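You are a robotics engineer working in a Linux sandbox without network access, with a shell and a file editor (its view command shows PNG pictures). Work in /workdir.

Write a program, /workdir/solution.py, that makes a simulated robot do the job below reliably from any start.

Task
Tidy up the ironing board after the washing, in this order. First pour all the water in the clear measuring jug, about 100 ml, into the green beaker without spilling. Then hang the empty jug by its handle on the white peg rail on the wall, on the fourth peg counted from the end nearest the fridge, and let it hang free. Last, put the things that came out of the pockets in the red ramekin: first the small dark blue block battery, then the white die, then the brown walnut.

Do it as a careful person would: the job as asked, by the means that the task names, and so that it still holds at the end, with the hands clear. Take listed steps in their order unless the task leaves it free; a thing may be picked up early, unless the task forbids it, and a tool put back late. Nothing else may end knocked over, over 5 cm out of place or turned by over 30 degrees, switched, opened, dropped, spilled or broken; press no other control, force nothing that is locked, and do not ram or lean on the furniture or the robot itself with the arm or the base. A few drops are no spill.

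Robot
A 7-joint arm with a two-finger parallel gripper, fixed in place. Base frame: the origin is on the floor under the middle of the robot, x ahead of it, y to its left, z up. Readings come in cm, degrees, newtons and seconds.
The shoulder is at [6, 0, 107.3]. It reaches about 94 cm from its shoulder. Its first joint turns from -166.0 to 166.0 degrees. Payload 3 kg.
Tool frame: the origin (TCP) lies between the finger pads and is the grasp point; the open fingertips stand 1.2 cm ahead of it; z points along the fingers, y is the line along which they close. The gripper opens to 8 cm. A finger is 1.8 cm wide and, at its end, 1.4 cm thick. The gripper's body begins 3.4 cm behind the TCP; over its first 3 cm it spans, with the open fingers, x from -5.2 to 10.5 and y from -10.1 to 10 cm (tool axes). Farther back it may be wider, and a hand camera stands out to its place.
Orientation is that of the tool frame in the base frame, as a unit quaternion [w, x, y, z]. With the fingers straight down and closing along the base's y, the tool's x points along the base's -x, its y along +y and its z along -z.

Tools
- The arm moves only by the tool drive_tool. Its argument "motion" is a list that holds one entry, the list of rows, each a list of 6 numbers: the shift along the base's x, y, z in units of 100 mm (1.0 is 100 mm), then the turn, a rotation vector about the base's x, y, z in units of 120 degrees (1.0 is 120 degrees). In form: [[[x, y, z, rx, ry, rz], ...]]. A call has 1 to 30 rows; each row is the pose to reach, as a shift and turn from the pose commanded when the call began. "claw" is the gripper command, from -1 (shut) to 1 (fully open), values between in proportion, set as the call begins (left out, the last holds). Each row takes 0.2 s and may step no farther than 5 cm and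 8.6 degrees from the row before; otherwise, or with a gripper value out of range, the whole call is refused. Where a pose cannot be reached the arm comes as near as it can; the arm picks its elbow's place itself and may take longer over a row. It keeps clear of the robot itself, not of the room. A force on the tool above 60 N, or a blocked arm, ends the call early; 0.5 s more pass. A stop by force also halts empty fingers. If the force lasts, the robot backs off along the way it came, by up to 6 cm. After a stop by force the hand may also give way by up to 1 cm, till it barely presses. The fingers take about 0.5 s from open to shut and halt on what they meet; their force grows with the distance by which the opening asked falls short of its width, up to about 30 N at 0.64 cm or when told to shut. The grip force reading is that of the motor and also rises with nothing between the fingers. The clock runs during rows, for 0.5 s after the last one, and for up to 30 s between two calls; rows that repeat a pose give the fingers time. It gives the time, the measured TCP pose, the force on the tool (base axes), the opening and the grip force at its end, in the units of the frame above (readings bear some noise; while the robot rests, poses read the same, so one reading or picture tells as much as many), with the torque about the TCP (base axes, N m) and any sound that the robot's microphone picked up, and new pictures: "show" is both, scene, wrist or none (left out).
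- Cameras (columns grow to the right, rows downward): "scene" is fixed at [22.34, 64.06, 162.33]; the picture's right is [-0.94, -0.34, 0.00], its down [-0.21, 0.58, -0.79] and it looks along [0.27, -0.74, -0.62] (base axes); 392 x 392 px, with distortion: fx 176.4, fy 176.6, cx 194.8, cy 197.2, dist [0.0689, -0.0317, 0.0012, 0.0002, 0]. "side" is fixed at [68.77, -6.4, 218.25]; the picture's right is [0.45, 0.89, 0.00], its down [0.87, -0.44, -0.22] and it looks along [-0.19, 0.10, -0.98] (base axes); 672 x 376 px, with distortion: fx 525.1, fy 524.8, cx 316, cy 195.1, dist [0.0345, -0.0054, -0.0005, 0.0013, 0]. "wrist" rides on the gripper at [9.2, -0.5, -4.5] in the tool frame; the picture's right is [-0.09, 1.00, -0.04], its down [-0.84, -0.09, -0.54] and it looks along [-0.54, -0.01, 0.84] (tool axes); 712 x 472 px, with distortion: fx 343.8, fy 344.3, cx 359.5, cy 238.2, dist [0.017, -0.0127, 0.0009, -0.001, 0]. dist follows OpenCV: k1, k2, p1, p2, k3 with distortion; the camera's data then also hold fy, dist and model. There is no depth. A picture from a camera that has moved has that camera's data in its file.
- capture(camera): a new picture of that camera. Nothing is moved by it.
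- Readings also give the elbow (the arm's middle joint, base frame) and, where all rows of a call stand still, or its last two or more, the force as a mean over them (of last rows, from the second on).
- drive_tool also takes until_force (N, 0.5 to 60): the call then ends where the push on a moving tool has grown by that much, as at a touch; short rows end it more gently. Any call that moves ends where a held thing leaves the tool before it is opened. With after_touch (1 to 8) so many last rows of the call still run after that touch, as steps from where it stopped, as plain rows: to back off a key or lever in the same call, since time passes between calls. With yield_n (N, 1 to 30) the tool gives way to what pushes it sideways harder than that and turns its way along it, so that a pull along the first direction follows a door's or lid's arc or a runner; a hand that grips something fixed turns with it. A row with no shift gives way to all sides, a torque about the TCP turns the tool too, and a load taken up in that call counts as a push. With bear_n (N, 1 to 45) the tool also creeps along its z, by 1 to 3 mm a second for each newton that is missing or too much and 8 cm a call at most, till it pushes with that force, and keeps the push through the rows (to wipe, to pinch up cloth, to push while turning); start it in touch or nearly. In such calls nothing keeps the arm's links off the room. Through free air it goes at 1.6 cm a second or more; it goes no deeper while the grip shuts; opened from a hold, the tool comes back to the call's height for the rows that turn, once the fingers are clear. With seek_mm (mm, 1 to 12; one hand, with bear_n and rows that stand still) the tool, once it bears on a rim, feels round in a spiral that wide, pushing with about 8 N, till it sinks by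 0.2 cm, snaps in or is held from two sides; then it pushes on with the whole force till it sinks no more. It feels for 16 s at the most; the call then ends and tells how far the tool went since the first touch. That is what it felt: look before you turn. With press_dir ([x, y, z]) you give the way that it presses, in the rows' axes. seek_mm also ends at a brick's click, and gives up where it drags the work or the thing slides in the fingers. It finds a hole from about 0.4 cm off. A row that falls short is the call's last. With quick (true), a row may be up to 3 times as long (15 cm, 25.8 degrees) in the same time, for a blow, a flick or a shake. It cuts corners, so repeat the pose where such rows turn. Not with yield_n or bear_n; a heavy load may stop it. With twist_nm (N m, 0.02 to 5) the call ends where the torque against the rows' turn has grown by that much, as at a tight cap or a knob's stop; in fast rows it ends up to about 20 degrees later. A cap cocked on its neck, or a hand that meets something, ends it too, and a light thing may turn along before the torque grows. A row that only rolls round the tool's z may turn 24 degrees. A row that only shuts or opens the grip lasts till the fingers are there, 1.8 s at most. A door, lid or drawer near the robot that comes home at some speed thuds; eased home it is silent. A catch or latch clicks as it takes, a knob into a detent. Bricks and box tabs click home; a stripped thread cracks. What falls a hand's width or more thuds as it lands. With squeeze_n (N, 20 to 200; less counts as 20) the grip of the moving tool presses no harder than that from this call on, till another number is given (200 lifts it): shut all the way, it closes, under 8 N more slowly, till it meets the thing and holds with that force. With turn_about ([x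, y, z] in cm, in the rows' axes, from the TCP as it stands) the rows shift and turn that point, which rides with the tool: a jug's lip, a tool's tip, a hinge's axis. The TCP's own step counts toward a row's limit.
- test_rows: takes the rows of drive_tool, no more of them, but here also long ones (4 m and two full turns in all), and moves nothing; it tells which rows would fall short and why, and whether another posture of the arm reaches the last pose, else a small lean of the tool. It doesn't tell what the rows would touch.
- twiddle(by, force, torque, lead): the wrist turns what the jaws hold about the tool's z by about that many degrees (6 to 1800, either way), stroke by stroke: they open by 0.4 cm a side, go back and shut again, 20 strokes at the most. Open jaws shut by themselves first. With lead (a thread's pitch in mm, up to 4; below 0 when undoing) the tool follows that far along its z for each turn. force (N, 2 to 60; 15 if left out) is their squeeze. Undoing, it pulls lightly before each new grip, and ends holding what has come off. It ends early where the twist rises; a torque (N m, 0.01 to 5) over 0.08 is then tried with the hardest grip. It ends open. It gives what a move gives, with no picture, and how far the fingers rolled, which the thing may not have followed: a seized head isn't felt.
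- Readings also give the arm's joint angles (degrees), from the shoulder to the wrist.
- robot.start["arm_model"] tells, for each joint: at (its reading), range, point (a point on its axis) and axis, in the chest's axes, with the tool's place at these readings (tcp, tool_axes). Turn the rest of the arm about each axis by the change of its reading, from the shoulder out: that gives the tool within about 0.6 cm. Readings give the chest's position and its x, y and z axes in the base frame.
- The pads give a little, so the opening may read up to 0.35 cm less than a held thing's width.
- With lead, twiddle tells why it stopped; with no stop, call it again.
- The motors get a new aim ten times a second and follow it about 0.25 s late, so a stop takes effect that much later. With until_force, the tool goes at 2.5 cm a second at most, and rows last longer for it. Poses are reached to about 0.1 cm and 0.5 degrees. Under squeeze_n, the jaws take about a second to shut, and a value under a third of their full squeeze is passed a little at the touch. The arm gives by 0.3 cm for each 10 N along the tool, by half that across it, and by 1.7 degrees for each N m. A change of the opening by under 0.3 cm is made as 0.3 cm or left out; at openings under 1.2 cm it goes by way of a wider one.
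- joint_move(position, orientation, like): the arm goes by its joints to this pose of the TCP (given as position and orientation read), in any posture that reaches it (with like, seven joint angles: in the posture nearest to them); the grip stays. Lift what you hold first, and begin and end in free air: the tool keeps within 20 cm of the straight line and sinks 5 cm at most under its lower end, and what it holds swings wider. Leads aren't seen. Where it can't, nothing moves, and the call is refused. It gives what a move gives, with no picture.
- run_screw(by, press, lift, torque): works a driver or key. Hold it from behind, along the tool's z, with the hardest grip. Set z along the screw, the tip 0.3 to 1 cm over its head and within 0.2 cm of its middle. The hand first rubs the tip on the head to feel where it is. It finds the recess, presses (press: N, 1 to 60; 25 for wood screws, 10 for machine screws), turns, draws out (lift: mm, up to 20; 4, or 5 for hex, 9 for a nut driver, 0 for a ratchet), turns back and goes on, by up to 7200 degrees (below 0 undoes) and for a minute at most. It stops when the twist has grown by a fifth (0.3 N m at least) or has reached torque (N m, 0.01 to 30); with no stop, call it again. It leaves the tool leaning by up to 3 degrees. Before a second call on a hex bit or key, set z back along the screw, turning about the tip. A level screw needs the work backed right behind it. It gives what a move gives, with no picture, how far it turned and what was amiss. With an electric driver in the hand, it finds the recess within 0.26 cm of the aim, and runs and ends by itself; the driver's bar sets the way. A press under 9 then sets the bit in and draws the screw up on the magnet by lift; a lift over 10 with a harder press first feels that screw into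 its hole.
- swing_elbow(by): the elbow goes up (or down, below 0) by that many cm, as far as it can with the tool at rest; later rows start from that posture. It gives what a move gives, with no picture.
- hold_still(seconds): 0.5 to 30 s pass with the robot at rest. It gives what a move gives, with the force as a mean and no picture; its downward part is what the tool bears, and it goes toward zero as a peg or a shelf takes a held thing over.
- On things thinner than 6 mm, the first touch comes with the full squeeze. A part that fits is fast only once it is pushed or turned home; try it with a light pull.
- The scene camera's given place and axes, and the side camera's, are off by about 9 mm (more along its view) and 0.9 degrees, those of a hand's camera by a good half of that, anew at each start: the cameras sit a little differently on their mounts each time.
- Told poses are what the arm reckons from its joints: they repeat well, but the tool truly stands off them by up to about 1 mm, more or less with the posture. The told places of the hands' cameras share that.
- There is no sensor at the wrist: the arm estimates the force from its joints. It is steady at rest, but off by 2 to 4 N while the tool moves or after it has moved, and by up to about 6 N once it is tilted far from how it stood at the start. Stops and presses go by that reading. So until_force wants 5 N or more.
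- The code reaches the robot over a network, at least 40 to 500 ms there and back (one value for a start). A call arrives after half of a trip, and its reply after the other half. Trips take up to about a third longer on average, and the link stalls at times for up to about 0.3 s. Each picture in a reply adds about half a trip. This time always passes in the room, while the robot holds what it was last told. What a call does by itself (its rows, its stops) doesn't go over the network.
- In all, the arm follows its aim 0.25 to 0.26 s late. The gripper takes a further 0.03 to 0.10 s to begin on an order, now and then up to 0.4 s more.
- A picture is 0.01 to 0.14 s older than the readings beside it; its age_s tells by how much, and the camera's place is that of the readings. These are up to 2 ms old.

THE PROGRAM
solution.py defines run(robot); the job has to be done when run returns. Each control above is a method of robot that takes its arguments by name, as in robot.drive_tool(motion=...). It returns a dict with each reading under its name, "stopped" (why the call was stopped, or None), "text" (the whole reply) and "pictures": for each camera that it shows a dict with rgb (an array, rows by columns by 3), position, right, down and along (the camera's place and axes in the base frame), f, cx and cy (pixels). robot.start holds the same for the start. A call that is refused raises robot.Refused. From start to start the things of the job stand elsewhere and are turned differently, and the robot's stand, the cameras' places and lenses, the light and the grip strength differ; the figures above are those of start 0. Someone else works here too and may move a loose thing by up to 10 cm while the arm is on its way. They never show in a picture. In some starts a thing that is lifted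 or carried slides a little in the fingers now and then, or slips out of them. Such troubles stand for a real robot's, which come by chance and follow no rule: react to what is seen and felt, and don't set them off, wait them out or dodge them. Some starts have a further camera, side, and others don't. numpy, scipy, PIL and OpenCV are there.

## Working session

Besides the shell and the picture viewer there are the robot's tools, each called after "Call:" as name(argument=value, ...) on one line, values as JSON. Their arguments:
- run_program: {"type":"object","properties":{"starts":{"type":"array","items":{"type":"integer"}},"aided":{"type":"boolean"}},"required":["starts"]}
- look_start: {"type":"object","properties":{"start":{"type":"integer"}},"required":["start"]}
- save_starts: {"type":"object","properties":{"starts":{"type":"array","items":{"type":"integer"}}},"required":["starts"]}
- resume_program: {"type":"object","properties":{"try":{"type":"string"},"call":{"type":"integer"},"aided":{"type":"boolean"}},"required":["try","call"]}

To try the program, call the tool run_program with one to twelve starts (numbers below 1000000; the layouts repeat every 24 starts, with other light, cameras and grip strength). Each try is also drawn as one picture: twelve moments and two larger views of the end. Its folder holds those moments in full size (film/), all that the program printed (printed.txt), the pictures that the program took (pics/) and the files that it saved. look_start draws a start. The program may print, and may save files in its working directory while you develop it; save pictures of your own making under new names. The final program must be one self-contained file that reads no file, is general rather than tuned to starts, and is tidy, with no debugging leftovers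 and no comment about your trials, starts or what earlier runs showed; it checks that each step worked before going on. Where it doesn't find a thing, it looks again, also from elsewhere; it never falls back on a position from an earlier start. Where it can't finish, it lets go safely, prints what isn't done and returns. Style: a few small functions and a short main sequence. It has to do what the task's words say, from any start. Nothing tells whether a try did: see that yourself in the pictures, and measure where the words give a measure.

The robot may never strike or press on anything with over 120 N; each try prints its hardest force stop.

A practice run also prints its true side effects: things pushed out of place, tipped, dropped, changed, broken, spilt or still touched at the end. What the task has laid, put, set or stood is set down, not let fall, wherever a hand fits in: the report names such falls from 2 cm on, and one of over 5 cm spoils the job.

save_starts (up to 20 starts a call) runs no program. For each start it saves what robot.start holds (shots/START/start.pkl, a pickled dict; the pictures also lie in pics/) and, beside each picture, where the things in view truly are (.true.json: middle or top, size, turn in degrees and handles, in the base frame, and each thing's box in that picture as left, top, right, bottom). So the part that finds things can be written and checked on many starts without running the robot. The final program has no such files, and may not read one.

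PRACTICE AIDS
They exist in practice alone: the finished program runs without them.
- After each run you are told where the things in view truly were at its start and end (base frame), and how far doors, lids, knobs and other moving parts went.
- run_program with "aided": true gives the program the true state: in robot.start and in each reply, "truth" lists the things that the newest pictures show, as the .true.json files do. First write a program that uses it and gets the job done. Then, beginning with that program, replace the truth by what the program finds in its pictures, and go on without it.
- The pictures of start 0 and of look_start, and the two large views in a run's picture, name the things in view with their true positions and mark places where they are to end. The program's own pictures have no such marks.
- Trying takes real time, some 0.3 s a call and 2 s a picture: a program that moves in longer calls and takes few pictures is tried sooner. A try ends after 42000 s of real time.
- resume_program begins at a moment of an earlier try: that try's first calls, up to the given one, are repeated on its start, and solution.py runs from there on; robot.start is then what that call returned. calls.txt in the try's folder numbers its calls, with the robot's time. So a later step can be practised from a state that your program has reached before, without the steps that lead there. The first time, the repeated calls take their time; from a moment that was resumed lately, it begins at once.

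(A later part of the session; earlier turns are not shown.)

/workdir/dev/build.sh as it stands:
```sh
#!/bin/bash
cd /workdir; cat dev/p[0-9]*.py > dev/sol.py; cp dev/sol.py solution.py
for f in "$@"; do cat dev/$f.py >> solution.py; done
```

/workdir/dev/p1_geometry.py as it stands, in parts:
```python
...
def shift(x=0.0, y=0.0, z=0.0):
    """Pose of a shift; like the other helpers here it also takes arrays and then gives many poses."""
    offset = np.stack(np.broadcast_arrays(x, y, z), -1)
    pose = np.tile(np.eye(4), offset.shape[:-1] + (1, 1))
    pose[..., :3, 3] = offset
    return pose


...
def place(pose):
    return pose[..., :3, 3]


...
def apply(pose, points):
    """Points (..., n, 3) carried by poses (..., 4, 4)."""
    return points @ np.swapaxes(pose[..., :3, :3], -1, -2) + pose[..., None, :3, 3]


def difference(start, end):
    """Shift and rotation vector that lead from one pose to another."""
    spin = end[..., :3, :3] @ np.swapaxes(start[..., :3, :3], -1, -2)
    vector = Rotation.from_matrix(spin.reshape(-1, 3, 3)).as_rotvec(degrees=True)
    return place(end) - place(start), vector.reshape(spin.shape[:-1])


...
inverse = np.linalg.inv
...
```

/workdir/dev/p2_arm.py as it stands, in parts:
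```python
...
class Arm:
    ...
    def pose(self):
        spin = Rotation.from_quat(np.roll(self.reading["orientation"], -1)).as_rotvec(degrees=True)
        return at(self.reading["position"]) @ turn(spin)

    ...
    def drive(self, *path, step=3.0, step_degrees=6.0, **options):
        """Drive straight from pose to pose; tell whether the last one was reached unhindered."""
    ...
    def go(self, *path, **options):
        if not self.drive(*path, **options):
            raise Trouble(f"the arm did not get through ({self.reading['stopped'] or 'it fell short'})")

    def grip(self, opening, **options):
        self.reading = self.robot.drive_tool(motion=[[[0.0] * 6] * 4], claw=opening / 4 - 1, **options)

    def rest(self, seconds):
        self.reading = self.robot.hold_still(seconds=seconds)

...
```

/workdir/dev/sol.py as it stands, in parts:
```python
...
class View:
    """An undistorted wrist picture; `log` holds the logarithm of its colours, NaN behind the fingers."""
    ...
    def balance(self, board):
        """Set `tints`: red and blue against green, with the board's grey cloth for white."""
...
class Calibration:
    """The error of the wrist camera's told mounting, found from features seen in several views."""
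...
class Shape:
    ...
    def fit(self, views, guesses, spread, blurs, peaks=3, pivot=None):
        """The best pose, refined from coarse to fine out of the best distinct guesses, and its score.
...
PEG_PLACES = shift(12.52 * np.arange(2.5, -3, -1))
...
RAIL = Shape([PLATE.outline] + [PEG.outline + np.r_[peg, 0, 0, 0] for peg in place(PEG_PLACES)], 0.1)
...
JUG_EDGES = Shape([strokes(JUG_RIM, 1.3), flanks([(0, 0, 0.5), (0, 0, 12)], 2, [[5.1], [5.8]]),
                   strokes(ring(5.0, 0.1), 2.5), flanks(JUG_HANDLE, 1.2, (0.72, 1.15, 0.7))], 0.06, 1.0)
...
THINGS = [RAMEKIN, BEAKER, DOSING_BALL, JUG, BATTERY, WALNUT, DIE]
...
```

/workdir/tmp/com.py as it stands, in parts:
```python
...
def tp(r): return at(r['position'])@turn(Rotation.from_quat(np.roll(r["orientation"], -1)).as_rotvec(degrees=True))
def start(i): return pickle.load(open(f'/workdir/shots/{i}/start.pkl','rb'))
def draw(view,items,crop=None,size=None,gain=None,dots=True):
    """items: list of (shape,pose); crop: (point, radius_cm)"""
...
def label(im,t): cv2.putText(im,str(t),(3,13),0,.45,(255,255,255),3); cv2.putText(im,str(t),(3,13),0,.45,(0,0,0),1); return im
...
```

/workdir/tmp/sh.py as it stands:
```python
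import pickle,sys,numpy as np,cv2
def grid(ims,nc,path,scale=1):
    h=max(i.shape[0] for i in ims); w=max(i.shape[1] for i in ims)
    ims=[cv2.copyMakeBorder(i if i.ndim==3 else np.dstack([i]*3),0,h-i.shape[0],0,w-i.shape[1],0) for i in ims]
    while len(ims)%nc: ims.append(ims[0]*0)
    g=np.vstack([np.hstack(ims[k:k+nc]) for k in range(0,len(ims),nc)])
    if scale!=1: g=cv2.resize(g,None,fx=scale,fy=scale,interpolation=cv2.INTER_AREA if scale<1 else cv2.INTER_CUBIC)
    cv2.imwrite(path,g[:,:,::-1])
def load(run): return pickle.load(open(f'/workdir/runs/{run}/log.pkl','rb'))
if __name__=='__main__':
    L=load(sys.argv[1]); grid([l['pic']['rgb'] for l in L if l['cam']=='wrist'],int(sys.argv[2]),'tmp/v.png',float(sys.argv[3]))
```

```bash
cd /workdir && cut -c1-190 runs/011_start8/log.txt
```

```text
   7.8 board [42.85 43.92 88.04] 0.54
  25.2 v6 x4 ramekin [65.59 35.91 88.55] 9 s 0.57 c 0.59 err [-0.01 -0.09 -0.05]
  25.2 v6 x4 beaker [31.53 38.   88.55] -2 s 0.62 c 0.56 err [0.13 0.1  0.  ]
  25.2 v6 x4 dosing ball [76.42 51.32 88.55] -20 s 0.58 c 0.74 err [ 0.02 -0.08  0.  ]
  25.2 v6 x4 jug [47.9  42.8  88.55] -4 s 0.78 c 0.86 err [0.15 0.11 0.  ]
  25.2 v6 x4 battery [68.9  53.84 88.55] -168 s 0.48 c 0.78 err [-0.1  -0.26 -0.05]
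  25.2 v6 x4 walnut [60.52 47.49 88.55] 151 s 0.49 c 0.70 err [-0.08 -0.11 -0.05]
  25.2 v6 x4 die [50.13 57.85 88.55] 29 s 0.42 c 0.96 err [-0.07 -0.15 -0.07]
  40.9 rail [ 0.44 17.15 55.79] 0.55 [0.63 0.45 0.5  0.46 0.4  0.4 ]
  48.8    refused joint_move it found no way there; nothing moved
  52.2 rail [ 0.62 16.08 55.9 ] 0.53 [0.59 0.37 0.54 0.53 0.46 0.54]
  61.3 v11 x1 battery [69.82 54.19 88.55] 22 s 0.13 c 0.12 err [ 0.82  0.09 -0.05]
  61.3 v11 x1 walnut [61.75 47.58 88.55] 56 s 0.14 c 0.19 err [ 1.15 -0.02 -0.05]
  64.5 v12 x1 jug [36.91 42.03 88.55] -139 s 0.56 c 0.37 err [-13.38  -1.53   0.  ]
  64.5 v12 MOVED jug [47.9  42.8  88.55] -> [36.91 42.03 88.55]
  64.5 v12 x2 beaker [31.51 37.98 88.55] -1 s 0.58 c 0.60 err [0.11 0.08 0.  ]
  69.4 v13 x1 walnut [61.25 47.25 88.55] 22 s 0.23 c 0.27 err [ 0.65 -0.35 -0.05]
  77.5 v15 x1 walnut [60.41 47.53 88.55] 118 s 0.15 c 0.20 err [-0.19 -0.07 -0.05]
  77.5 v15 x3 jug [47.99 42.77 88.55] -3 s 0.81 c 0.71 err [0.24 0.09 0.  ]
  84.7 travel the jug 2.5 [37. 20. -6. 90. 21. 94. 30.] off 0.0
  86.4    #45 pour/take drive_tool {'until_force': 10} F [0.0, 0.8, -0.6] M [0.04, -0.19, 0.02] w 4.0 
  90.6    #46 pour/take drive_tool {'claw': -1.0} F [-0.4, 0.6, -0.1] M [0.35, -0.18, 0.06] w 0.49 
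  94.1 v17 grip pour/take [ 0.7   0.   -0.75] [ 0.72 -1.56 -0.86]
  94.1 way the beaker 1.9
 104.7 v18 grip pour/approach/carry [-0.39  0.16  1.02] [0.17 3.58 0.3 ]
 107.9 v19 grip pour/approach [-0.32  0.02 -0.16] [ 2.09 -4.33  0.06]
 136.2 way set the jug down 4.7
 166.1 v20 x1 battery [70.44 54.87 88.55] 18 s 0.15 c 0.25 err [ 1.44  0.77 -0.05]
 166.1 v20 x1 walnut [60.51 47.56 88.55] 154 s 0.24 c 0.33 err [-0.09 -0.04 -0.05]
 166.1 v20 x1 die [45.53 53.99 88.55] 60 s 0.13 c 0.27 err [-4.67 -4.01 -0.07]
 166.1 v20 grip pour/set_down/carry [-0.32 -0.06  0.42] [-1.68  6.54 -0.6 ]
 168.4 v21 x1 walnut [60.5  47.52 88.55] 151 s 0.25 c 0.32 err [-0.1  -0.08 -0.05]
 168.4 v21 x1 die [50.03 58.28 88.55] 56 s 0.22 c 0.44 err [-0.17  0.28 -0.07]
 168.4 v21 grip pour/set_down [-0.17  0.06 -0.01] [0.97 1.45 0.06]
 168.4    #64 pour/set_down/lower drive_tool {'until_force': 7} F [-0.8, 0.0, -2.2] M [0.06, -0.23, 0.07] w 0.47 
 179.3 v22 x1 walnut [60.45 47.58 88.55] 138 s 0.20 c 0.23 err [-0.15 -0.02 -0.05]
 186.7 v24 x3 jug [48.01 44.05 88.55] -35 s 0.73 c 0.37 err [ 0.09 -0.08  0.  ]
 193.8 travel the jug 2.9 [ 47.  -2.  11. 122. -34.  62. -70.] off 13.0
 195.6    #79 hang/take drive_tool {'until_force': 10} F [-1.4, 1.4, 0.1] M [-0.13, -0.04, -0.05] w 3.98 
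 199.7    #80 hang/take drive_tool {'claw': -1.0} F [-1.1, 0.7, 2.4] M [0.06, -0.24, -0.13] w 0.49 
 203.2 v26 grip hang/take [-0.09  0.02 -0.09] [-2.3   0.33  1.42]
 203.2 way the peg 5.3
 210.1 v27 grip hang/carry [-0.02 -0.07  0.45] [ 0.3   0.86 -0.6 ]
 215.7 v28 grip hang/thread [ 0.   -0.01 -0.5 ] [-0.57 -0.59  0.61]
 217.5    #88 hang/thread drive_tool {'until_force': 9} F [-4.0, 0.7, -1.7] M [-0.28, 0.08, -0.13] w 0.49 
 221.8 v29 grip hang/thread [-0.01 -0.01 -0.04] [-0.7  -0.64 -0.27]
 221.8    #90 hang/lower drive_tool {'until_force': 7} F [-3.9, 0.6, -1.5] M [-0.08, 0.06, -0.09] w 0.49 
 249.7 v33 x2 ramekin [65.54 35.93 88.55] -17 s 0.58 c 0.54 err [-0.06 -0.07 -0.05]
 259.1 v35 x2 battery [68.84 54.09 88.55] 11 s 0.45 c 0.80 err [-0.16 -0.01 -0.05]
 262.8 travel the battery 2.6 [  35.   54.   15.   54.  -20.   64. -141.] off 3.0
 264.5    #116 stow/take drive_tool {'until_force': 10} F [-1.6, 0.8, 0.4] M [-0.23, -0.17, 0.0] w 3.9 
 268.6    #117 stow/take drive_tool {'claw': -1.0} F [-1.6, 0.9, 0.3] M [-0.25, -0.18, -0.04] w 1.61 
 272.1 way the ramekin -4.7
 280.5    #124 stow/lower drive_tool {'until_force': 7} F [-2.1, 0.8, -1.0] M [-0.12, -0.3, 0.0] w 1.61 
 297.4 v42 x2 ramekin [65.61 35.63 88.55] -17 s 0.57 c 0.53 err [ 0.01 -0.07 -0.05]
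 305.9 v44 x2 die [50.2  57.89 88.55] 24 s 0.45 c 0.97 err [ 0.   -0.11 -0.07]
 314.0 travel the die 3.0 [ 50.  38.   3.  78.  -2.  64. -60.] off 2.0
 316.5    #147 stow/take drive_tool {'until_force': 10} F [-0.7, 0.5, 0.3] M [-0.14, -0.2, 0.09] w 4.0 
 320.6    #148 stow/take drive_tool {'claw': -1.0} F [-0.6, 0.4, 0.0] M [-0.12, -0.14, 0.03] w 1.82 
 324.1 way the ramekin 0.6
 333.4    #155 stow/lower drive_tool {'until_force': 7} F [-2.1, 0.0, 0.9] M [0.07, -0.52, 0.03] w 1.82 
 342.2 v49 x1 ramekin [66.09 44.38 88.55] 8 s 0.12 c 0.11 err [ 0.49  8.68 -0.05]
 342.2 v49 x1 walnut [60.21 49.78 88.55] 135 s 0.54 c 0.99 err [-0.39  2.18 -0.05]
 342.2 v49 MOVED walnut [60.52 47.49 88.55] -> [60.21 49.78 88.55]
 351.8 v51 x1 walnut [60.64 47.43 88.55] 107 s 0.58 c 0.99 err [ 0.04 -0.17 -0.05]
 351.8 v51 MOVED walnut [60.21 49.78 88.55] -> [60.64 47.43 88.55]
 351.8 v51 x2 ramekin [65.12 35.92 88.55] -2 s 0.54 c 0.50 err [ 0.02 -0.08 -0.05]
 359.3 v53 x2 walnut [60.54 47.55 88.55] 122 s 0.49 c 0.99 err [-0.06 -0.05 -0.05]
 361.9 travel the walnut 2.7 [  35.   37.    8.   80.   -6.   64. -108.] off 0.0
 363.6    #176 stow/take drive_tool {'until_force': 10} F [-1.8, 0.9, 0.1] M [-0.06, -0.24, 0.14] w 5.28 
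 367.8    #177 stow/take drive_tool {'claw': -1.0} F [-2.0, 1.0, 0.1] M [0.06, -0.18, 0.04] w 2.76 
 371.5 way the ramekin 6.9
 381.5    #184 stow/lower drive_tool {'until_force': 7} F [-0.1, 2.4, 0.4] M [-0.34, -0.06, -0.08] w 2.76 stopped in row 9: the force on the tool changed by as much as was asked; the command
 384.5    #184 SHORT stow/lower [-0.05 -0.04 -0.71] [-0.37 -0.21 -0.06] [ 40.9  35.4  -4.5  88.4 -23.9  61.5 -70.4]
 396.7 v60 x2 ramekin [65.13 35.95 88.55] -4 s 0.57 c 0.52 err [ 0.03 -0.05 -0.05]
 396.7 PRINT All done.
 396.7 cpu 69
```

View /workdir/runs/011_start8/film.png

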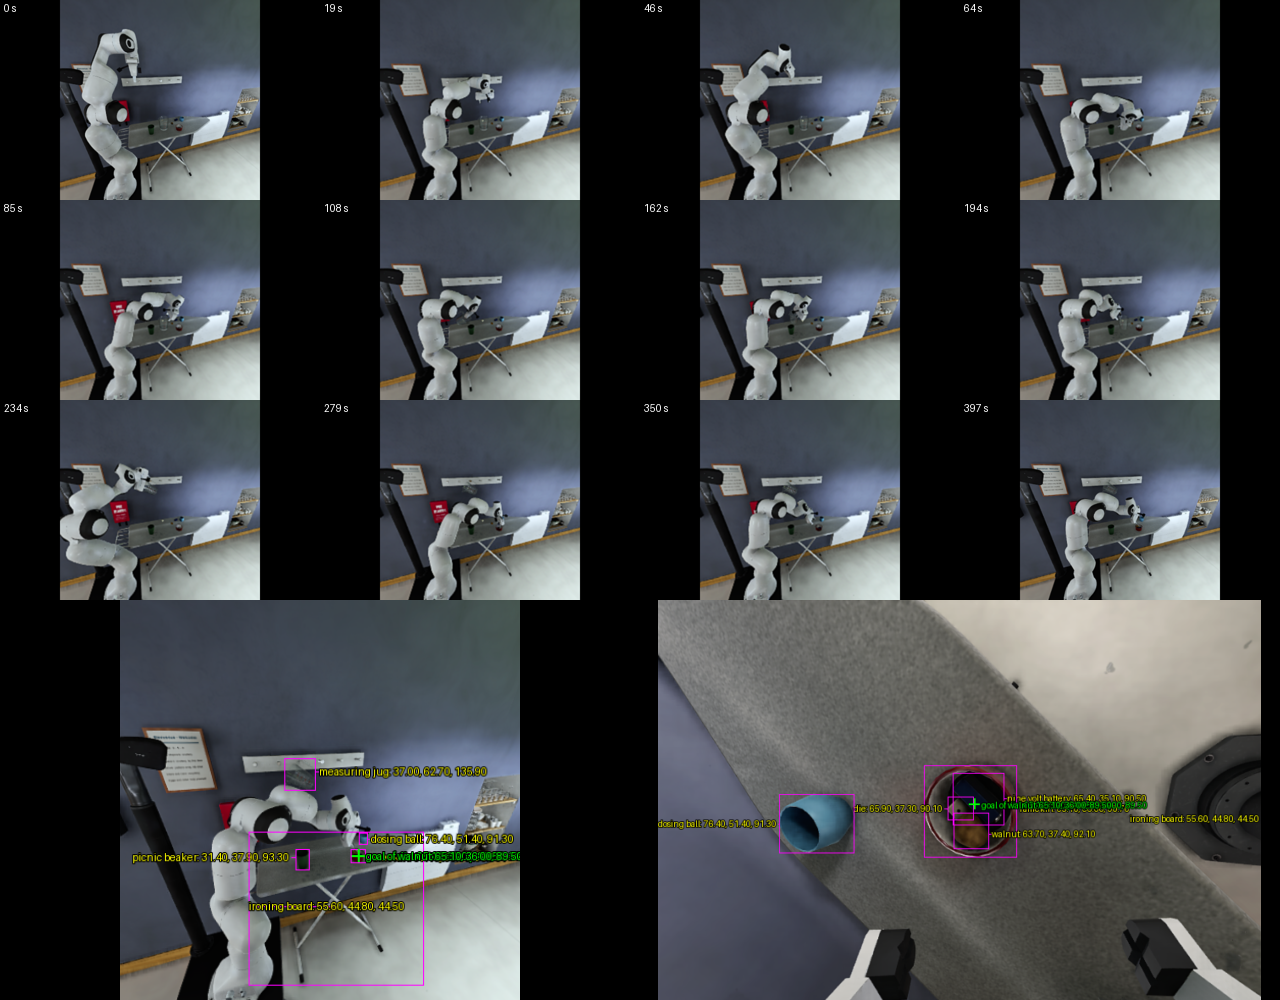

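```bash
cd /workdir && grep -v ' x1 ' runs/011_start5/log.txt | sed -n '/hang/,$p' | cut -c1-170 | grep -v "stow/take"; echo; grep -v ' x1 ' runs/011_start9/log.txt | sed -n '/hang.lower/,$p' | grep -E "batt|PRINT|SHORT" | cut -c1-150 | head -12; grep "x3 jug" runs/011_start2/log.txt
cat > tmp/pv.py <<'EOF'
"""pv.py run n n n ... : whole views with believed outlines"""
from com import *
TH={t.name:t for t in THINGS}
def lviews(run):
    L=load(run); V=[]
    class Lazy:
        def __len__(s): return len(L)
        def __getitem__(s,i):
            l=L[i]
            if 'v' not in l:
                cal=Calibration(); cal.correction=l['cal']; v=l['v']=View(l['pic'],tp(l['state']),l['state']['grip_width'],cal); v.l=l; v.n=i; v.tag=l['tag']
                v.truth={k.split()[-1]:t for k,t in l['truth'].items()}
                if l['board'] is not None: v.balance(l['board'])
            return l['v']
    z=Lazy(); z.L=L; return z
def save(ims,cols,f='tmp/o.png'):
    ims=ims+[ims[0]*0]*(-len(ims)%cols); cv2.imwrite(f,np.vstack([np.hstack(ims[i:i+cols]) for i in range(0,len(ims),cols)])[...,::-1])
if __name__=='__main__':
    ims=[]
    for a in sys.argv[1:]:
        if 'start' in a: V=lviews(a); r=a; continue
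        v=V[int(a)]; l=v.l
        im=draw(v,[(TH[k],p) if k!=l['held'] else (TH[k],v.tool@inverse(l['grasp'])) for k,p in l['poses'].items()])
        ims.append(label(cv2.resize(im,(600,400),interpolation=cv2.INTER_AREA),f"{r[4:]} v{a} {v.tag}"))
    save(ims,2 if len(ims)<5 else 3)
EOF
python3 tmp/pv.py 011_start8 12 17 18 19 49 28
```

```text
 185.8    #82 hang/take drive_tool {'until_force': 10} F [0.9, 0.3, 0.4] M [0.02, 0.29, -0.14] w 3.96 
 189.6    #83 hang/take drive_tool {'claw': -1.0} F [1.1, 0.1, 2.3] M [0.25, 0.25, -0.17] w 0.49 
 192.8 v26 grip hang/take [-0.15 -0.06  0.05] [ 2.83  0.51 -1.  ]
 192.8 way the peg 2.1
 198.4 v27 grip hang/carry [0.22 0.16 0.67] [-1.7   2.16  1.67]
 204.1 v28 grip hang/thread [-0.06  0.01 -0.33] [ 1.37 -2.97 -1.42]
 206.1    #91 hang/thread drive_tool {'until_force': 9} F [0.5, -2.6, -1.7] M [-0.26, 0.67, -0.22] w 0.48 
 210.1 v29 grip hang/thread [ 0.24  0.03 -0.22] [-0.51 -0.3   1.39]
 210.1    #93 hang/lower drive_tool {'until_force': 7} F [2.1, -3.1, 0.2] M [0.03, 0.64, -0.25] w 0.48 
 217.5    #96 hang/let_go drive_tool {'claw': 1.0} F [1.6, -2.8, -1.1] M [0.06, 0.51, -0.03] w 7.97  heard: thud
 233.0 v33 x2 ramekin [65.25  7.9  88.26] -36 s 0.51 c 0.49 err [-0.05 -0.1  -0.04]
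 240.0 v35 x2 battery [53.06 12.17 88.26] 84 s 0.41 c 0.98 err [-0.04 -0.03 -0.04]
 243.5 travel the battery 2.5 [ 12.  -3.   3. 137.   0.  46. -70.] off 2.0
 252.2 way the ramekin -5.0
 260.4    #126 stow/lower drive_tool {'until_force': 7} F [0.2, 0.4, 0.1] M [-0.23, 0.24, 0.16] w 1.62 
 269.3 v40 MOVED ramekin [65.25  7.9  88.26] -> [64.57  7.95 88.26]
 276.8 v42 x2 ramekin [64.6   7.8  88.26] -63 s 0.49 c 0.49 err [-0.   -0.1  -0.04]
 284.2 v44 x2 die [49.23 21.25 88.26] -4 s 0.42 c 0.82 err [ 0.03 -0.15 -0.06]
 287.3 travel the die 3.1 [ 32.  -3.  -6. 139.  -0.  44. -59.] off 6.0
 296.0 way the ramekin 3.2
 307.6    #155 stow/lower drive_tool {'until_force': 7} F [0.3, -0.4, 0.8] M [-0.02, 0.29, -0.22] w 1.72 stopped in row 10: the force on the tool changed by as much as wa
 310.5    #155 SHORT stow/lower [-0.06  0.05 -0.85] [ 0.   -0.01 -0.  ] [ 11.9  20.1 -10.1 111.5  27.6  63.6 -13.7]
 319.9 v51 x2 ramekin [64.58  7.82 88.26] -62 s 0.51 c 0.46 err [-0.02 -0.08 -0.04]
 326.7 v53 x2 walnut [77.46 24.07 88.26] 97 s 0.51 c 0.85 err [-0.04 -0.23 -0.04]
 330.3 travel the walnut 3.0 [ 27.  44. -13.  68.  10.  69.  67.] off 2.0
 339.1 way the ramekin 9.0
 349.4    #182 stow/lower drive_tool {'until_force': 7} F [0.3, 1.6, 1.2] M [-0.26, 0.21, 0.04] w 2.81 stopped in row 9: the force on the tool changed by as much as was a
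 352.4    #182 SHORT stow/lower [-0.06 -0.01 -0.3 ] [-0.14  0.18 -0.22] [ 14.7  25.   -8.6 103.3   5.5  63.9   3.4]
 357.3 v58 MOVED ramekin [64.58  7.82 88.26] -> [65.09  7.92 88.26]
 362.0 v60 x2 ramekin [65.    8.07 88.26] -47 s 0.49 c 0.43 err [-0.    0.07 -0.04]
 362.0 PRINT All done.
 362.0 cpu 73

 246.1 v32 MOVED battery [85.81 49.54 89.69] -> [84.47 49.3  89.69]
 255.9 v35 x2 battery [82.65 48.75 89.69] 159 s 0.24 c 0.50 err [24.43 -4.04 -0.51]
 259.9 v36 MOVED battery [84.47 49.3  89.69] -> [82.44 49.18 89.69]
 264.1 v37 x2 battery [84.22 50.56 88.84] -28 s 0.21 c 0.36 err [25.52 -3.44 -0.06]
 275.1 v38 MOVED battery [82.44 49.18 89.69] -> [86.03 50.29 89.69]
 287.9 v41 MOVED battery [86.03 50.29 89.69] -> [83.39 51.59 88.84]
 287.9 v41 x4 battery [84.23 49.92 88.82] 82 s 0.33 c 0.54 err [25.53 -4.08 -0.08]
 302.5 v43 x2 battery [82.3  51.6  88.82] 150 s 0.22 c 0.51 err [23.6  -2.4  -0.08]
 310.1 v45 x2 battery [81.16 52.25 88.82] 12 s 0.27 c 0.44 err [22.46 -1.75 -0.08]
 310.1 PRINT Trouble: the battery is not to be seen.
 313.8 v46 MOVED battery [84.23 49.92 88.82] -> [86.07 47.12 89.67]
 319.9 v48 MOVED battery [86.07 47.12 89.67] -> [83.59 48.59 89.67]
  91.3 v15 x3 jug [ 9.62 33.91 87.79] 101 s 0.78 c 0.86 err [-0.05 -0.07  0.24]
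 185.1 v24 x3 jug [15.7  40.39 87.79] -168 s 0.80 c 0.58 err [-0.12 -0.22  0.24]
 279.6 v33 x3 jug [15.72 40.43 87.79] -169 s 0.81 c 0.60 err [-0.   -0.24  0.24]
 374.3 v42 x3 jug [15.4  40.28 87.79] -168 s 0.79 c 0.58 err [-0.02 -0.12  0.24]
 470.1 v51 x3 jug [15.55 40.17 87.79] -167 s 0.79 c 0.59 err [-0.16 -0.17  0.24]
```

View /workdir/tmp/o.png

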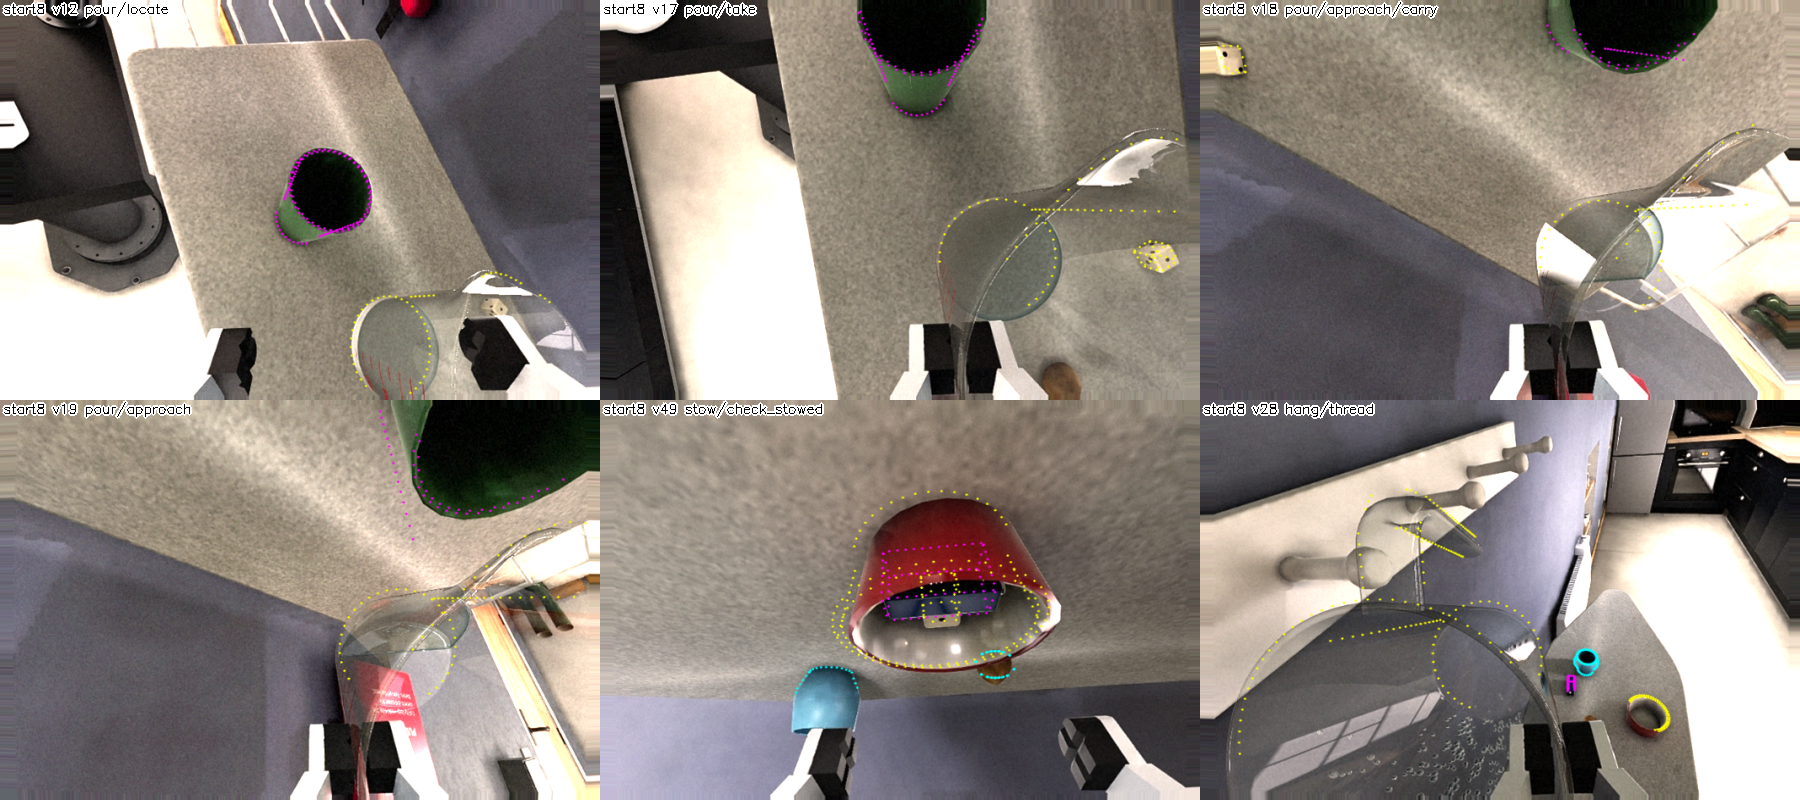

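```bash
cd /workdir
cat > tmp/t22.py <<'EOF'
from pv import *
ims=[]
for r in ('011_start5','011_start9'):
    V=lviews(r); ks=[i for i,l in enumerate(V.L) if 'thread' in l['tag']]
    for k in ks[:2]:
        v=V[k]; ims.append(label(draw(v,[(JUG_EDGES,v.tool@inverse(V.L[k+1]['grasp'])),(RAIL,v.l['rail'])]),f'{r} {k}'))
save(ims,2)
EOF
python3 tmp/t22.py; ls runs/011_start5/film
```

```text
00_0s.png
01_21s.png
02_49s.png
03_69s.png
04_90s.png
05_117s.png
06_158s.png
07_186s.png
08_223s.png
09_264s.png
10_310s.png
11_362s.png
```

View /workdir/tmp/o.png

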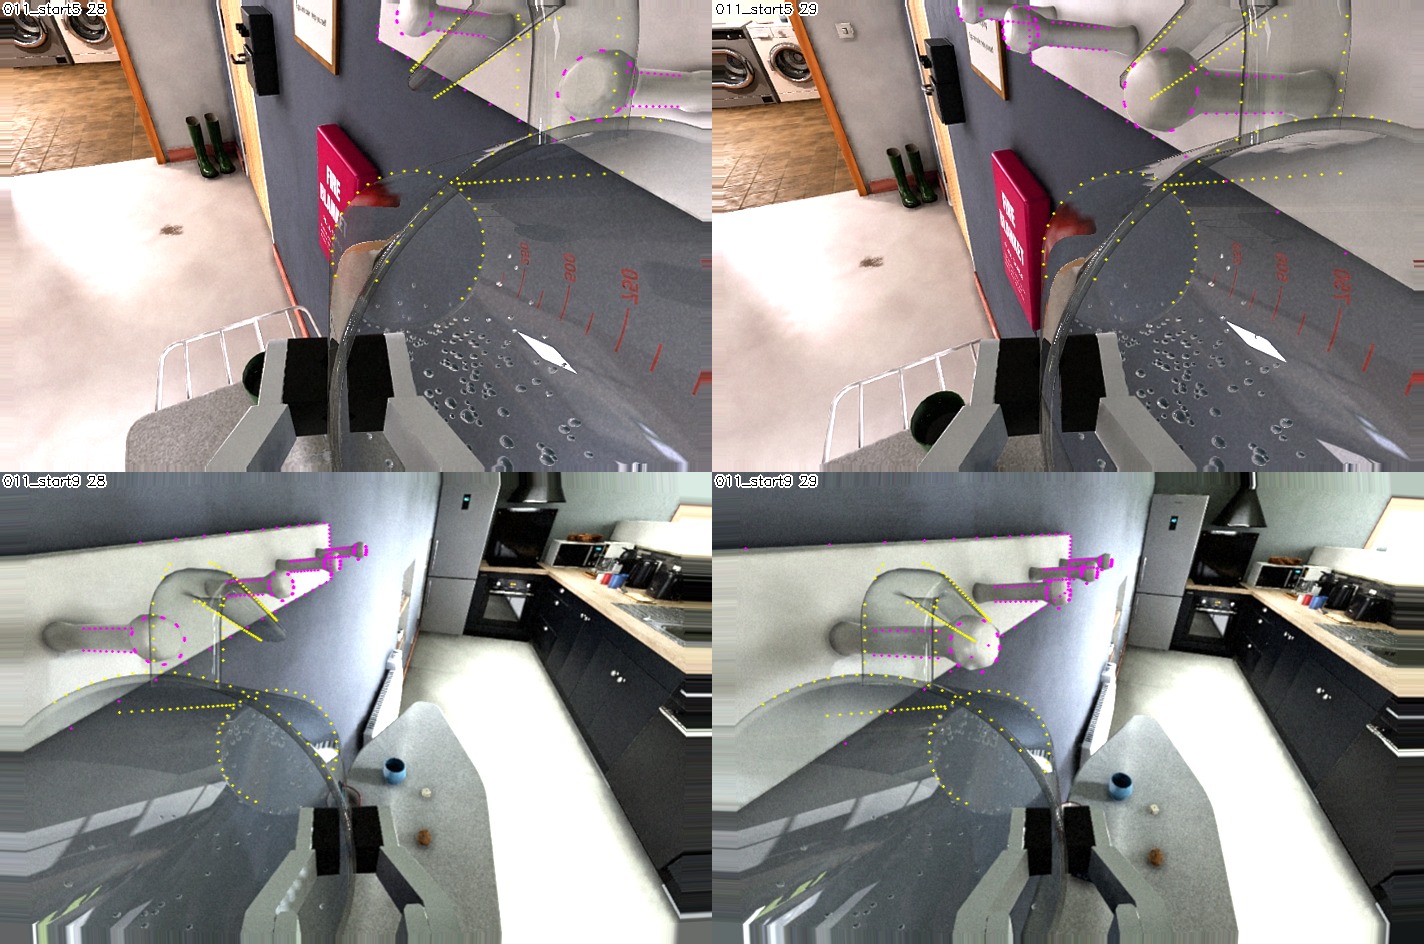

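```bash
cd /workdir && sed -n 90,97p runs/011_start5/calls.txt; cat > dev/x1.py <<'EOF'
import pickle
def run(robot):
    r=robot.capture(camera='wrist'); robot.start['pictures']=r['pictures']
    class A(Arm):
        def __init__(s,robot): s.robot,s.reading=robot,robot.start
    arm=A(robot); f=open('log.txt','w')
    def snap(t):
        r=robot.capture(camera='wrist'); print(t,arm.reading['force'],[{k:x[k] for k in x if k not in('name','box')} for x in r['truth'] if 'jug' in x['name']],file=f,flush=True)
    snap('seated'); arm.grip(3); snap('open'); arm.rest(2); snap('rest')
    for i in range(3): arm.go(arm.pose@shift(z=-1.67),step=1.2); snap('drawn')
    for i in range(3): arm.go(shift(-2.44,-2.27)@arm.pose,step=1.2); snap('away')
EOF
dev/build.sh x1
```

```text
90 206.1 s drive_tool
91 210.1 s drive_tool
92 210.3 s capture
93 212.3 s drive_tool
94 213.9 s drive_tool
95 217.5 s drive_tool
96 219.4 s drive_tool
97 221.0 s joint_move
```

Call:
resume_program(try="011_start5", call=93, aided=true)

```text
start 5: the program crashed; ended at 220 s after 9 calls; force stops 0; side effects: measuring jug is still touched; picture: runs/012_start5/film.png
truly, at the start (base frame, cm): measuring jug middle [64.9, 39.8, 95.5], turned 88.0 degrees; picnic beaker middle [34.7, 60.2, 93.0], turned 166.0 degrees; nine volt battery middle [53.1, 12.2, 89.6], turned 84.0 degrees; ramekin middle [65.3, 8.0, 90.4], turned 33.0 degrees; die middle [49.2, 21.4, 89.2], turned 0.0 degrees; walnut middle [77.5, 24.3, 89.8], turned -65.0 degrees
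truly, at the end (base frame, cm): measuring jug middle [58.2, 55.1, 136.1], turned 119.0 degrees; picnic beaker middle [34.7, 60.2, 93.0], turned 166.0 degrees; nine volt battery middle [53.1, 12.2, 89.6], turned 84.0 degrees; ramekin middle [65.3, 8.0, 90.4], turned 33.0 degrees; die middle [49.2, 21.4, 89.2], turned 0.0 degrees; walnut middle [77.5, 24.3, 89.8], turned -65.0 degrees
Traceback (most recent call last):
  File "solution.py", line 1216, in run
    for i in range(3): arm.go(arm.pose@shift(z=-1.67),step=1.2); snap('drawn')
                       ~~~~~~^^^^^^^^^^^^^^^^^^^^^^^^^^^^^^^^^^
  File "solution.py", line 271, in go
    raise Trouble(f"the arm did not get through ({self.reading['stopped'] or 'it fell short'})")
<run_path>.Trouble: the arm did not get through (it fell short)
```

```bash
cd /workdir && cat runs/012_start5/log.txt | cut -c1-260; python3 - <<'EOF'
import sys; sys.path.insert(0,'tmp')
from pv import *
fs=sorted(glob.glob('runs/012_start5/pics/*wrist.png')); print(fs)
save([cv2.resize((255*(cv2.imread(f)[...,::-1]/255.)**.7).astype(np.uint8),(600,400)) for f in fs[-4:]],2)
V=lviews('011_start5'); print(place(V[28].l['rail']@PEG_PLACES[3]),V[29].l['state']['joint angles'])
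EOF
```

```text
seated [2.1, -3.1, 0.2] [{'centre': [57.9, 56.7, 136.1], 'size': [17.3, 12.0, 14.5], 'yaw': 118.0, 'tilt': 62, 'foot_top_z': [124.9, 147.3], 'handles': [[56.4, 59.5, 143.5]]}]
open [0.0, -2.9, 0.0] [{'centre': [59.2, 57.1, 135.5], 'size': [17.3, 12.0, 14.5], 'yaw': 107.0, 'tilt': 54, 'foot_top_z': [123.9, 147.2], 'handles': [[58.0, 61.2, 142.4]]}]
rest [-0.2, -3.0, 0.1] [{'centre': [59.1, 57.1, 135.5], 'size': [17.3, 12.0, 14.5], 'yaw': 107.0, 'tilt': 54, 'foot_top_z': [123.9, 147.2], 'handles': [[58.0, 61.2, 142.4]]}]
drawn [0.3, -1.5, 0.0] [{'centre': [58.3, 56.0, 135.7], 'size': [17.3, 12.0, 14.5], 'yaw': 119.0, 'tilt': 53, 'foot_top_z': [124.1, 147.3], 'handles': [[56.3, 59.8, 142.5]]}]
['runs/012_start5/pics/117_wrist.png', 'runs/012_start5/pics/118_wrist.png', 'runs/012_start5/pics/120_wrist.png', 'runs/012_start5/pics/122_wrist.png', 'runs/012_start5/pics/124_wrist.png']
[ 56.73  55.01 144.22] [39.5, 15.7, -15.0, 81.3, 96.2, 87.0, 82.6]
```

View /workdir/tmp/o.png

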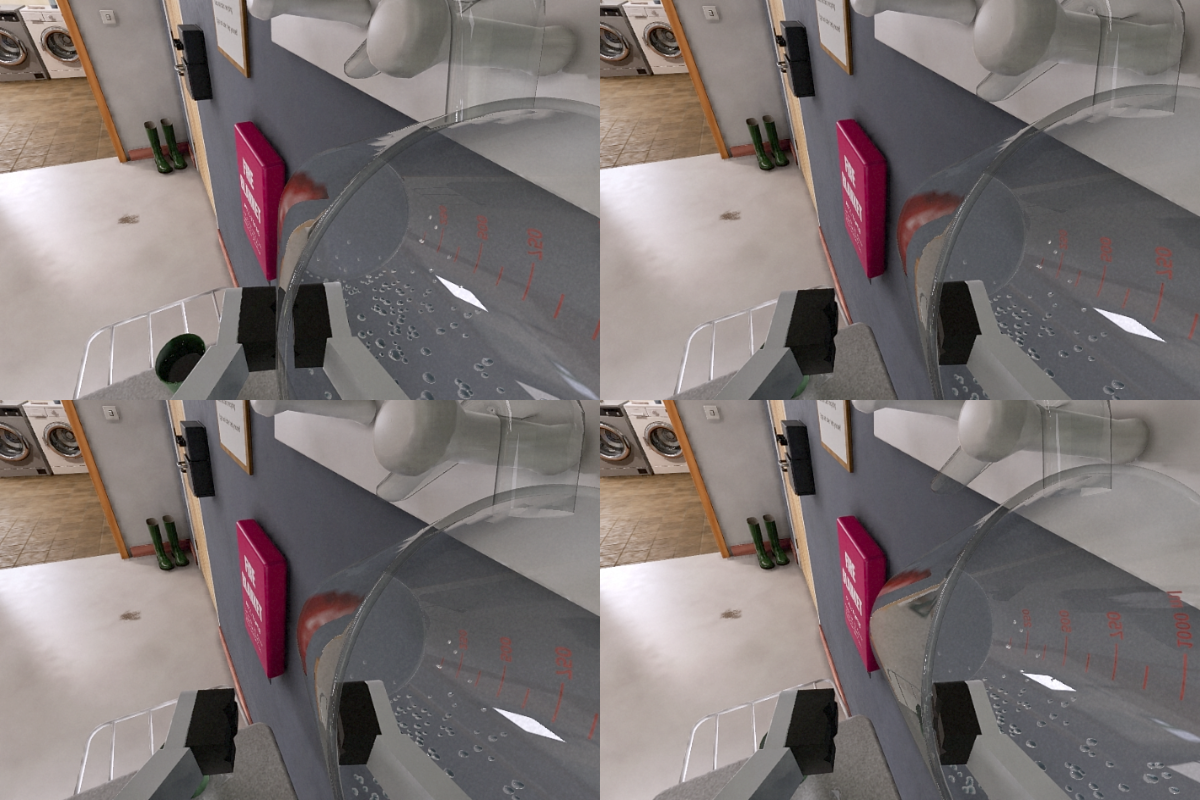

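```bash
cd /workdir && cat > dev/x1.py <<'EOF'
import pickle
def run(robot):
    class A(Arm):
        def __init__(s,robot): s.robot,s.reading=robot,robot.start
        def go(s,p,**k):
            if not s.drive(p,**k): print('SHORT',difference(s.pose,p),s.reading['text'],file=f)
    arm=A(robot); f=open('log.txt','w')
    def snap(t):
        r=robot.capture(camera='wrist'); print(t,arm.reading['force'],arm.reading['position'],[[x[k] for k in ('centre','yaw','tilt','handles') if k in x] for x in r['truth'] if 'jug' in x['name']],file=f,flush=True)
    arm.grip(6); snap('open'); arm.rest(2); snap('rest')
    for i in range(3): arm.go(arm.pose@shift(z=-1.67),step=1.2); snap('drawn')
    for i in range(3): arm.go(shift(-2.44,-2.27)@arm.pose,step=1.2); snap('away')
    print(arm.reading.keys(),file=f)
EOF
dev/build.sh x1
```

```text
(no output)
```

Call:
resume_program(try="011_start5", call=93, aided=true)

```text
start 5: the program ran to its end; ended at 226 s after 16 calls; force stops 0; side effects: none; picture: runs/013_start5/film.png
truly, at the start (base frame, cm): measuring jug middle [64.9, 39.8, 95.5], turned 88.0 degrees; picnic beaker middle [34.7, 60.2, 93.0], turned 166.0 degrees; nine volt battery middle [53.1, 12.2, 89.6], turned 84.0 degrees; ramekin middle [65.3, 8.0, 90.4], turned 33.0 degrees; die middle [49.2, 21.4, 89.2], turned 0.0 degrees; walnut middle [77.5, 24.3, 89.8], turned -65.0 degrees
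truly, at the end (base frame, cm): measuring jug middle [58.9, 57.4, 135.5], turned 107.0 degrees; picnic beaker middle [34.7, 60.2, 93.0], turned 166.0 degrees; nine volt battery middle [53.1, 12.2, 89.6], turned 84.0 degrees; ramekin middle [65.3, 8.0, 90.4], turned 33.0 degrees; die middle [49.2, 21.4, 89.2], turned 0.0 degrees
```

```bash
cd /workdir && cat runs/013_start5/log.txt | cut -c1-400
```

```text
open [0.1, -2.8, 0.3] [55.36, 48.85, 137.48] [[[58.9, 57.4, 135.5], 107.0, 57, [[57.9, 61.1, 142.6]]]]
rest [0.1, -2.9, 0.3] [55.36, 48.85, 137.47] [[[58.9, 57.4, 135.5], 107.0, 57, [[57.9, 61.1, 142.6]]]]
drawn [0.6, -2.4, -0.3] [55.96, 47.36, 137.42] [[[58.9, 57.4, 135.5], 107.0, 57, [[57.9, 61.1, 142.6]]]]
drawn [1.3, -2.2, -0.2] [56.64, 45.79, 137.39] [[[58.9, 57.4, 135.5], 107.0, 57, [[57.9, 61.1, 142.6]]]]
drawn [0.8, -1.9, -1.0] [57.21, 44.26, 137.36] [[[58.9, 57.4, 135.5], 107.0, 57, [[57.9, 61.1, 142.6]]]]
away [1.5, -2.5, -0.4] [54.76, 41.97, 137.37] [[[58.9, 57.4, 135.5], 107.0, 57, [[57.9, 61.1, 142.6]]]]
away [0.1, -2.4, 0.0] [52.31, 39.75, 137.33] [[[58.9, 57.4, 135.5], 107.0, 57, [[57.9, 61.1, 142.6]]]]
away [1.7, -1.7, 0.4] [49.95, 37.46, 137.34] [[[58.9, 57.4, 135.5], 107.0, 57, [[57.9, 61.1, 142.6]]]]
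dict_keys(['stopped', 'text', 't', 'position', 'orientation', 'force', 'moment', 'grip_width', 'grasp_force', 'joint angles', 'elbow', "joints allow a turn about the tool's z of", 'chest position', 'chest axes', 'truth', 'pictures'])
```

```bash
cd /workdir
cat > tmp/t23.py <<'EOF'
from pv import *
P=np.array([(1.45,0,7.25),(9.5,0,8)])
for r in sys.argv[1:]:
    V=lviews(r); last=None
    for k,l in enumerate(V.L[:32]):
        if l['held']!='jug': last=None; continue
        if last is None: last=l['grasp']
        t=[t for n,t in l['truth'].items() if 'jug' in n]
        if not t: continue
        t=t[0]; T=np.array([t['centre'],t['handles'][0]]); tool=tp(l['state'])
        e=lambda g:(apply(g@inverse(tool),T)-P).round(1).ravel()
        print(r[4:],k,l['tag'][-12:],'nom',e(last),'fit',e(V.L[k+1]['grasp']))
EOF
python3 tmp/t23.py 011_start5 011_start8 011_start9
```

```text
start5 17 pour/take nom [-0.   0.2 -0.1  0.   0.1 -0.2] fit [ 0.5  0.2 -1.5  0.6  0.2 -2.1]
start5 18 proach/carry nom [-0.   0.2 -0.1 -0.1  0.2 -0.2] fit [ 0.3  0.2 -0.1  0.3  0.3 -0.5]
start5 19 our/approach nom [-0.   0.2 -0.2 -0.1  0.1 -0.2] fit [-0.4  0.1  0.6 -0.4  0.   0.7]
start5 20 t_down/carry nom [ 0.   0.2 -0.1  0.1  0.1 -0.2] fit [-0.1  0.1  1.7 -0.1  0.   1. ]
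start5 21 our/set_down nom [ 0.1  0.3 -0.1  0.1  0.2 -0.3] fit [0.2 0.3 1.5 0.2 0.  0.8]
start5 26 hang/take nom [ 0.2  0.3 -0.1  0.2  0.5 -0.2] fit [ 0.  -0.   0.3  0.  -0.2  0.1]
start5 27 hang/carry nom [ 0.2  0.2 -0.   0.2  0.5 -0.1] fit [-0.5  0.3  0.6 -0.5  0.5  0.2]
start5 28 hang/thread nom [ 0.2  0.3 -0.2  0.1  0.4 -0.2] fit [-0.2  0.2  0.4 -0.2  0.1  0.3]
start5 29 hang/thread nom [ 0.1  0.3 -0.2  0.   0.4 -0.2] fit [-0.1  0.2  0.1 -0.2  0.3  0.2]
start8 17 pour/take nom [-0.2 -0.2 -0.  -0.1 -0.1 -0.1] fit [-0.  -0.1 -1.   0.  -0.2 -1.4]
start8 18 proach/carry nom [-0.2 -0.3 -0.1 -0.2 -0.2 -0.2] fit [ 0.5 -0.5  0.1  0.4 -0.5  0.3]
start8 19 our/approach nom [-0.2 -0.3 -0.1 -0.2 -0.2 -0.1] fit [-0.3 -0.3  0.2 -0.3 -0.4 -0.2]
start8 20 t_down/carry nom [-0.7 -0.2 -0.1 -0.7 -0.1 -0.9] fit [-0.2 -0.4  0.6 -0.2 -0.5  0.4]
start8 21 our/set_down nom [-0.7 -0.2 -0.2 -0.7 -0.2 -1. ] fit [-0.2 -0.4  0.7 -0.2 -0.7  0.7]
start8 26 hang/take nom [ 0.1 -0.3 -0.1 -0.  -0.5 -0.1] fit [-0.  -0.1  0.  -0.1  0.1 -0.1]
start8 27 hang/carry nom [ 0.1 -0.3 -0.1  0.  -0.5 -0.1] fit [-0.3 -0.2  0.4 -0.3 -0.2  0.2]
start8 28 hang/thread nom [ 0.1 -0.2 -0.   0.1 -0.5 -0.1] fit [-0.1 -0.   0.  -0.1  0.1 -0.1]
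start8 29 hang/thread nom [ 0.  -0.3 -0.1 -0.  -0.4 -0.1] fit [-0.  -0.   0.  -0.1  0.1  0. ]
start9 17 pour/take nom [-0.1  0.2 -0.1 -0.1  0.3 -0.1] fit [-0.2  0.2  0.3 -0.3 -0.2  0.1]
start9 18 proach/carry nom [-0.1  0.2 -0.2 -0.   0.3 -0.1] fit [-0.3  0.4  1.3 -0.2  0.4  1. ]
start9 19 our/approach nom [-0.1  0.2 -0.2 -0.1  0.3 -0.2] fit [1.6 0.6 3.  1.3 0.5 4.6]
start9 20 t_down/carry nom [-0.1  0.3 -0.2 -0.2  0.4 -0.2] fit [-0.8  0.8  3.  -0.8  0.8  3.1]
start9 21 our/set_down nom [-0.1  0.3 -0.1 -0.1  0.4 -0.1] fit [-0.7  0.9  3.7 -0.8  1.   4.2]
start9 26 hang/take nom [ 0.1 -0.3 -0.   0.  -0.7 -0.1] fit [-0.1 -0.1  0.2 -0.1 -0.2  0.2]
start9 27 hang/carry nom [ 0.  -0.3 -0.2  0.  -0.7 -0.2] fit [-0.5 -0.3  0.7 -0.5 -0.5  0.2]
start9 28 hang/thread nom [ 0.  -0.4 -0.1  0.1 -0.8 -0.2] fit [-0.4 -0.5  0.5 -0.3 -0.5  0.3]
start9 29 hang/thread nom [ 0.1 -0.4 -0.1  0.1 -0.7 -0.2] fit [-0.2 -0.4  0.2 -0.2 -0.3  0. ]
```

```bash
cd /workdir
cat > tmp/t24.py <<'EOF'
from pv import *
ims=[]
for r,ks in (('011_start9',range(17,22)),('011_start9',range(26,30)),('011_start5',range(17,22)),('011_start8',range(26,30))):
    V=lviews(r); H=[]
    for k in ks:
        g=np.log(V[k].rgb+12).mean(2); H.append(cv2.GaussianBlur(g,(0,0),.8)-cv2.GaussianBlur(g,(0,0),3))
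    m=np.median(H,0); ims.append(np.repeat(np.clip(128+m*1500,0,255).astype(np.uint8)[...,None],3,2))
save(ims,2)
EOF
python3 tmp/t24.py
```

```text
(no output)
```

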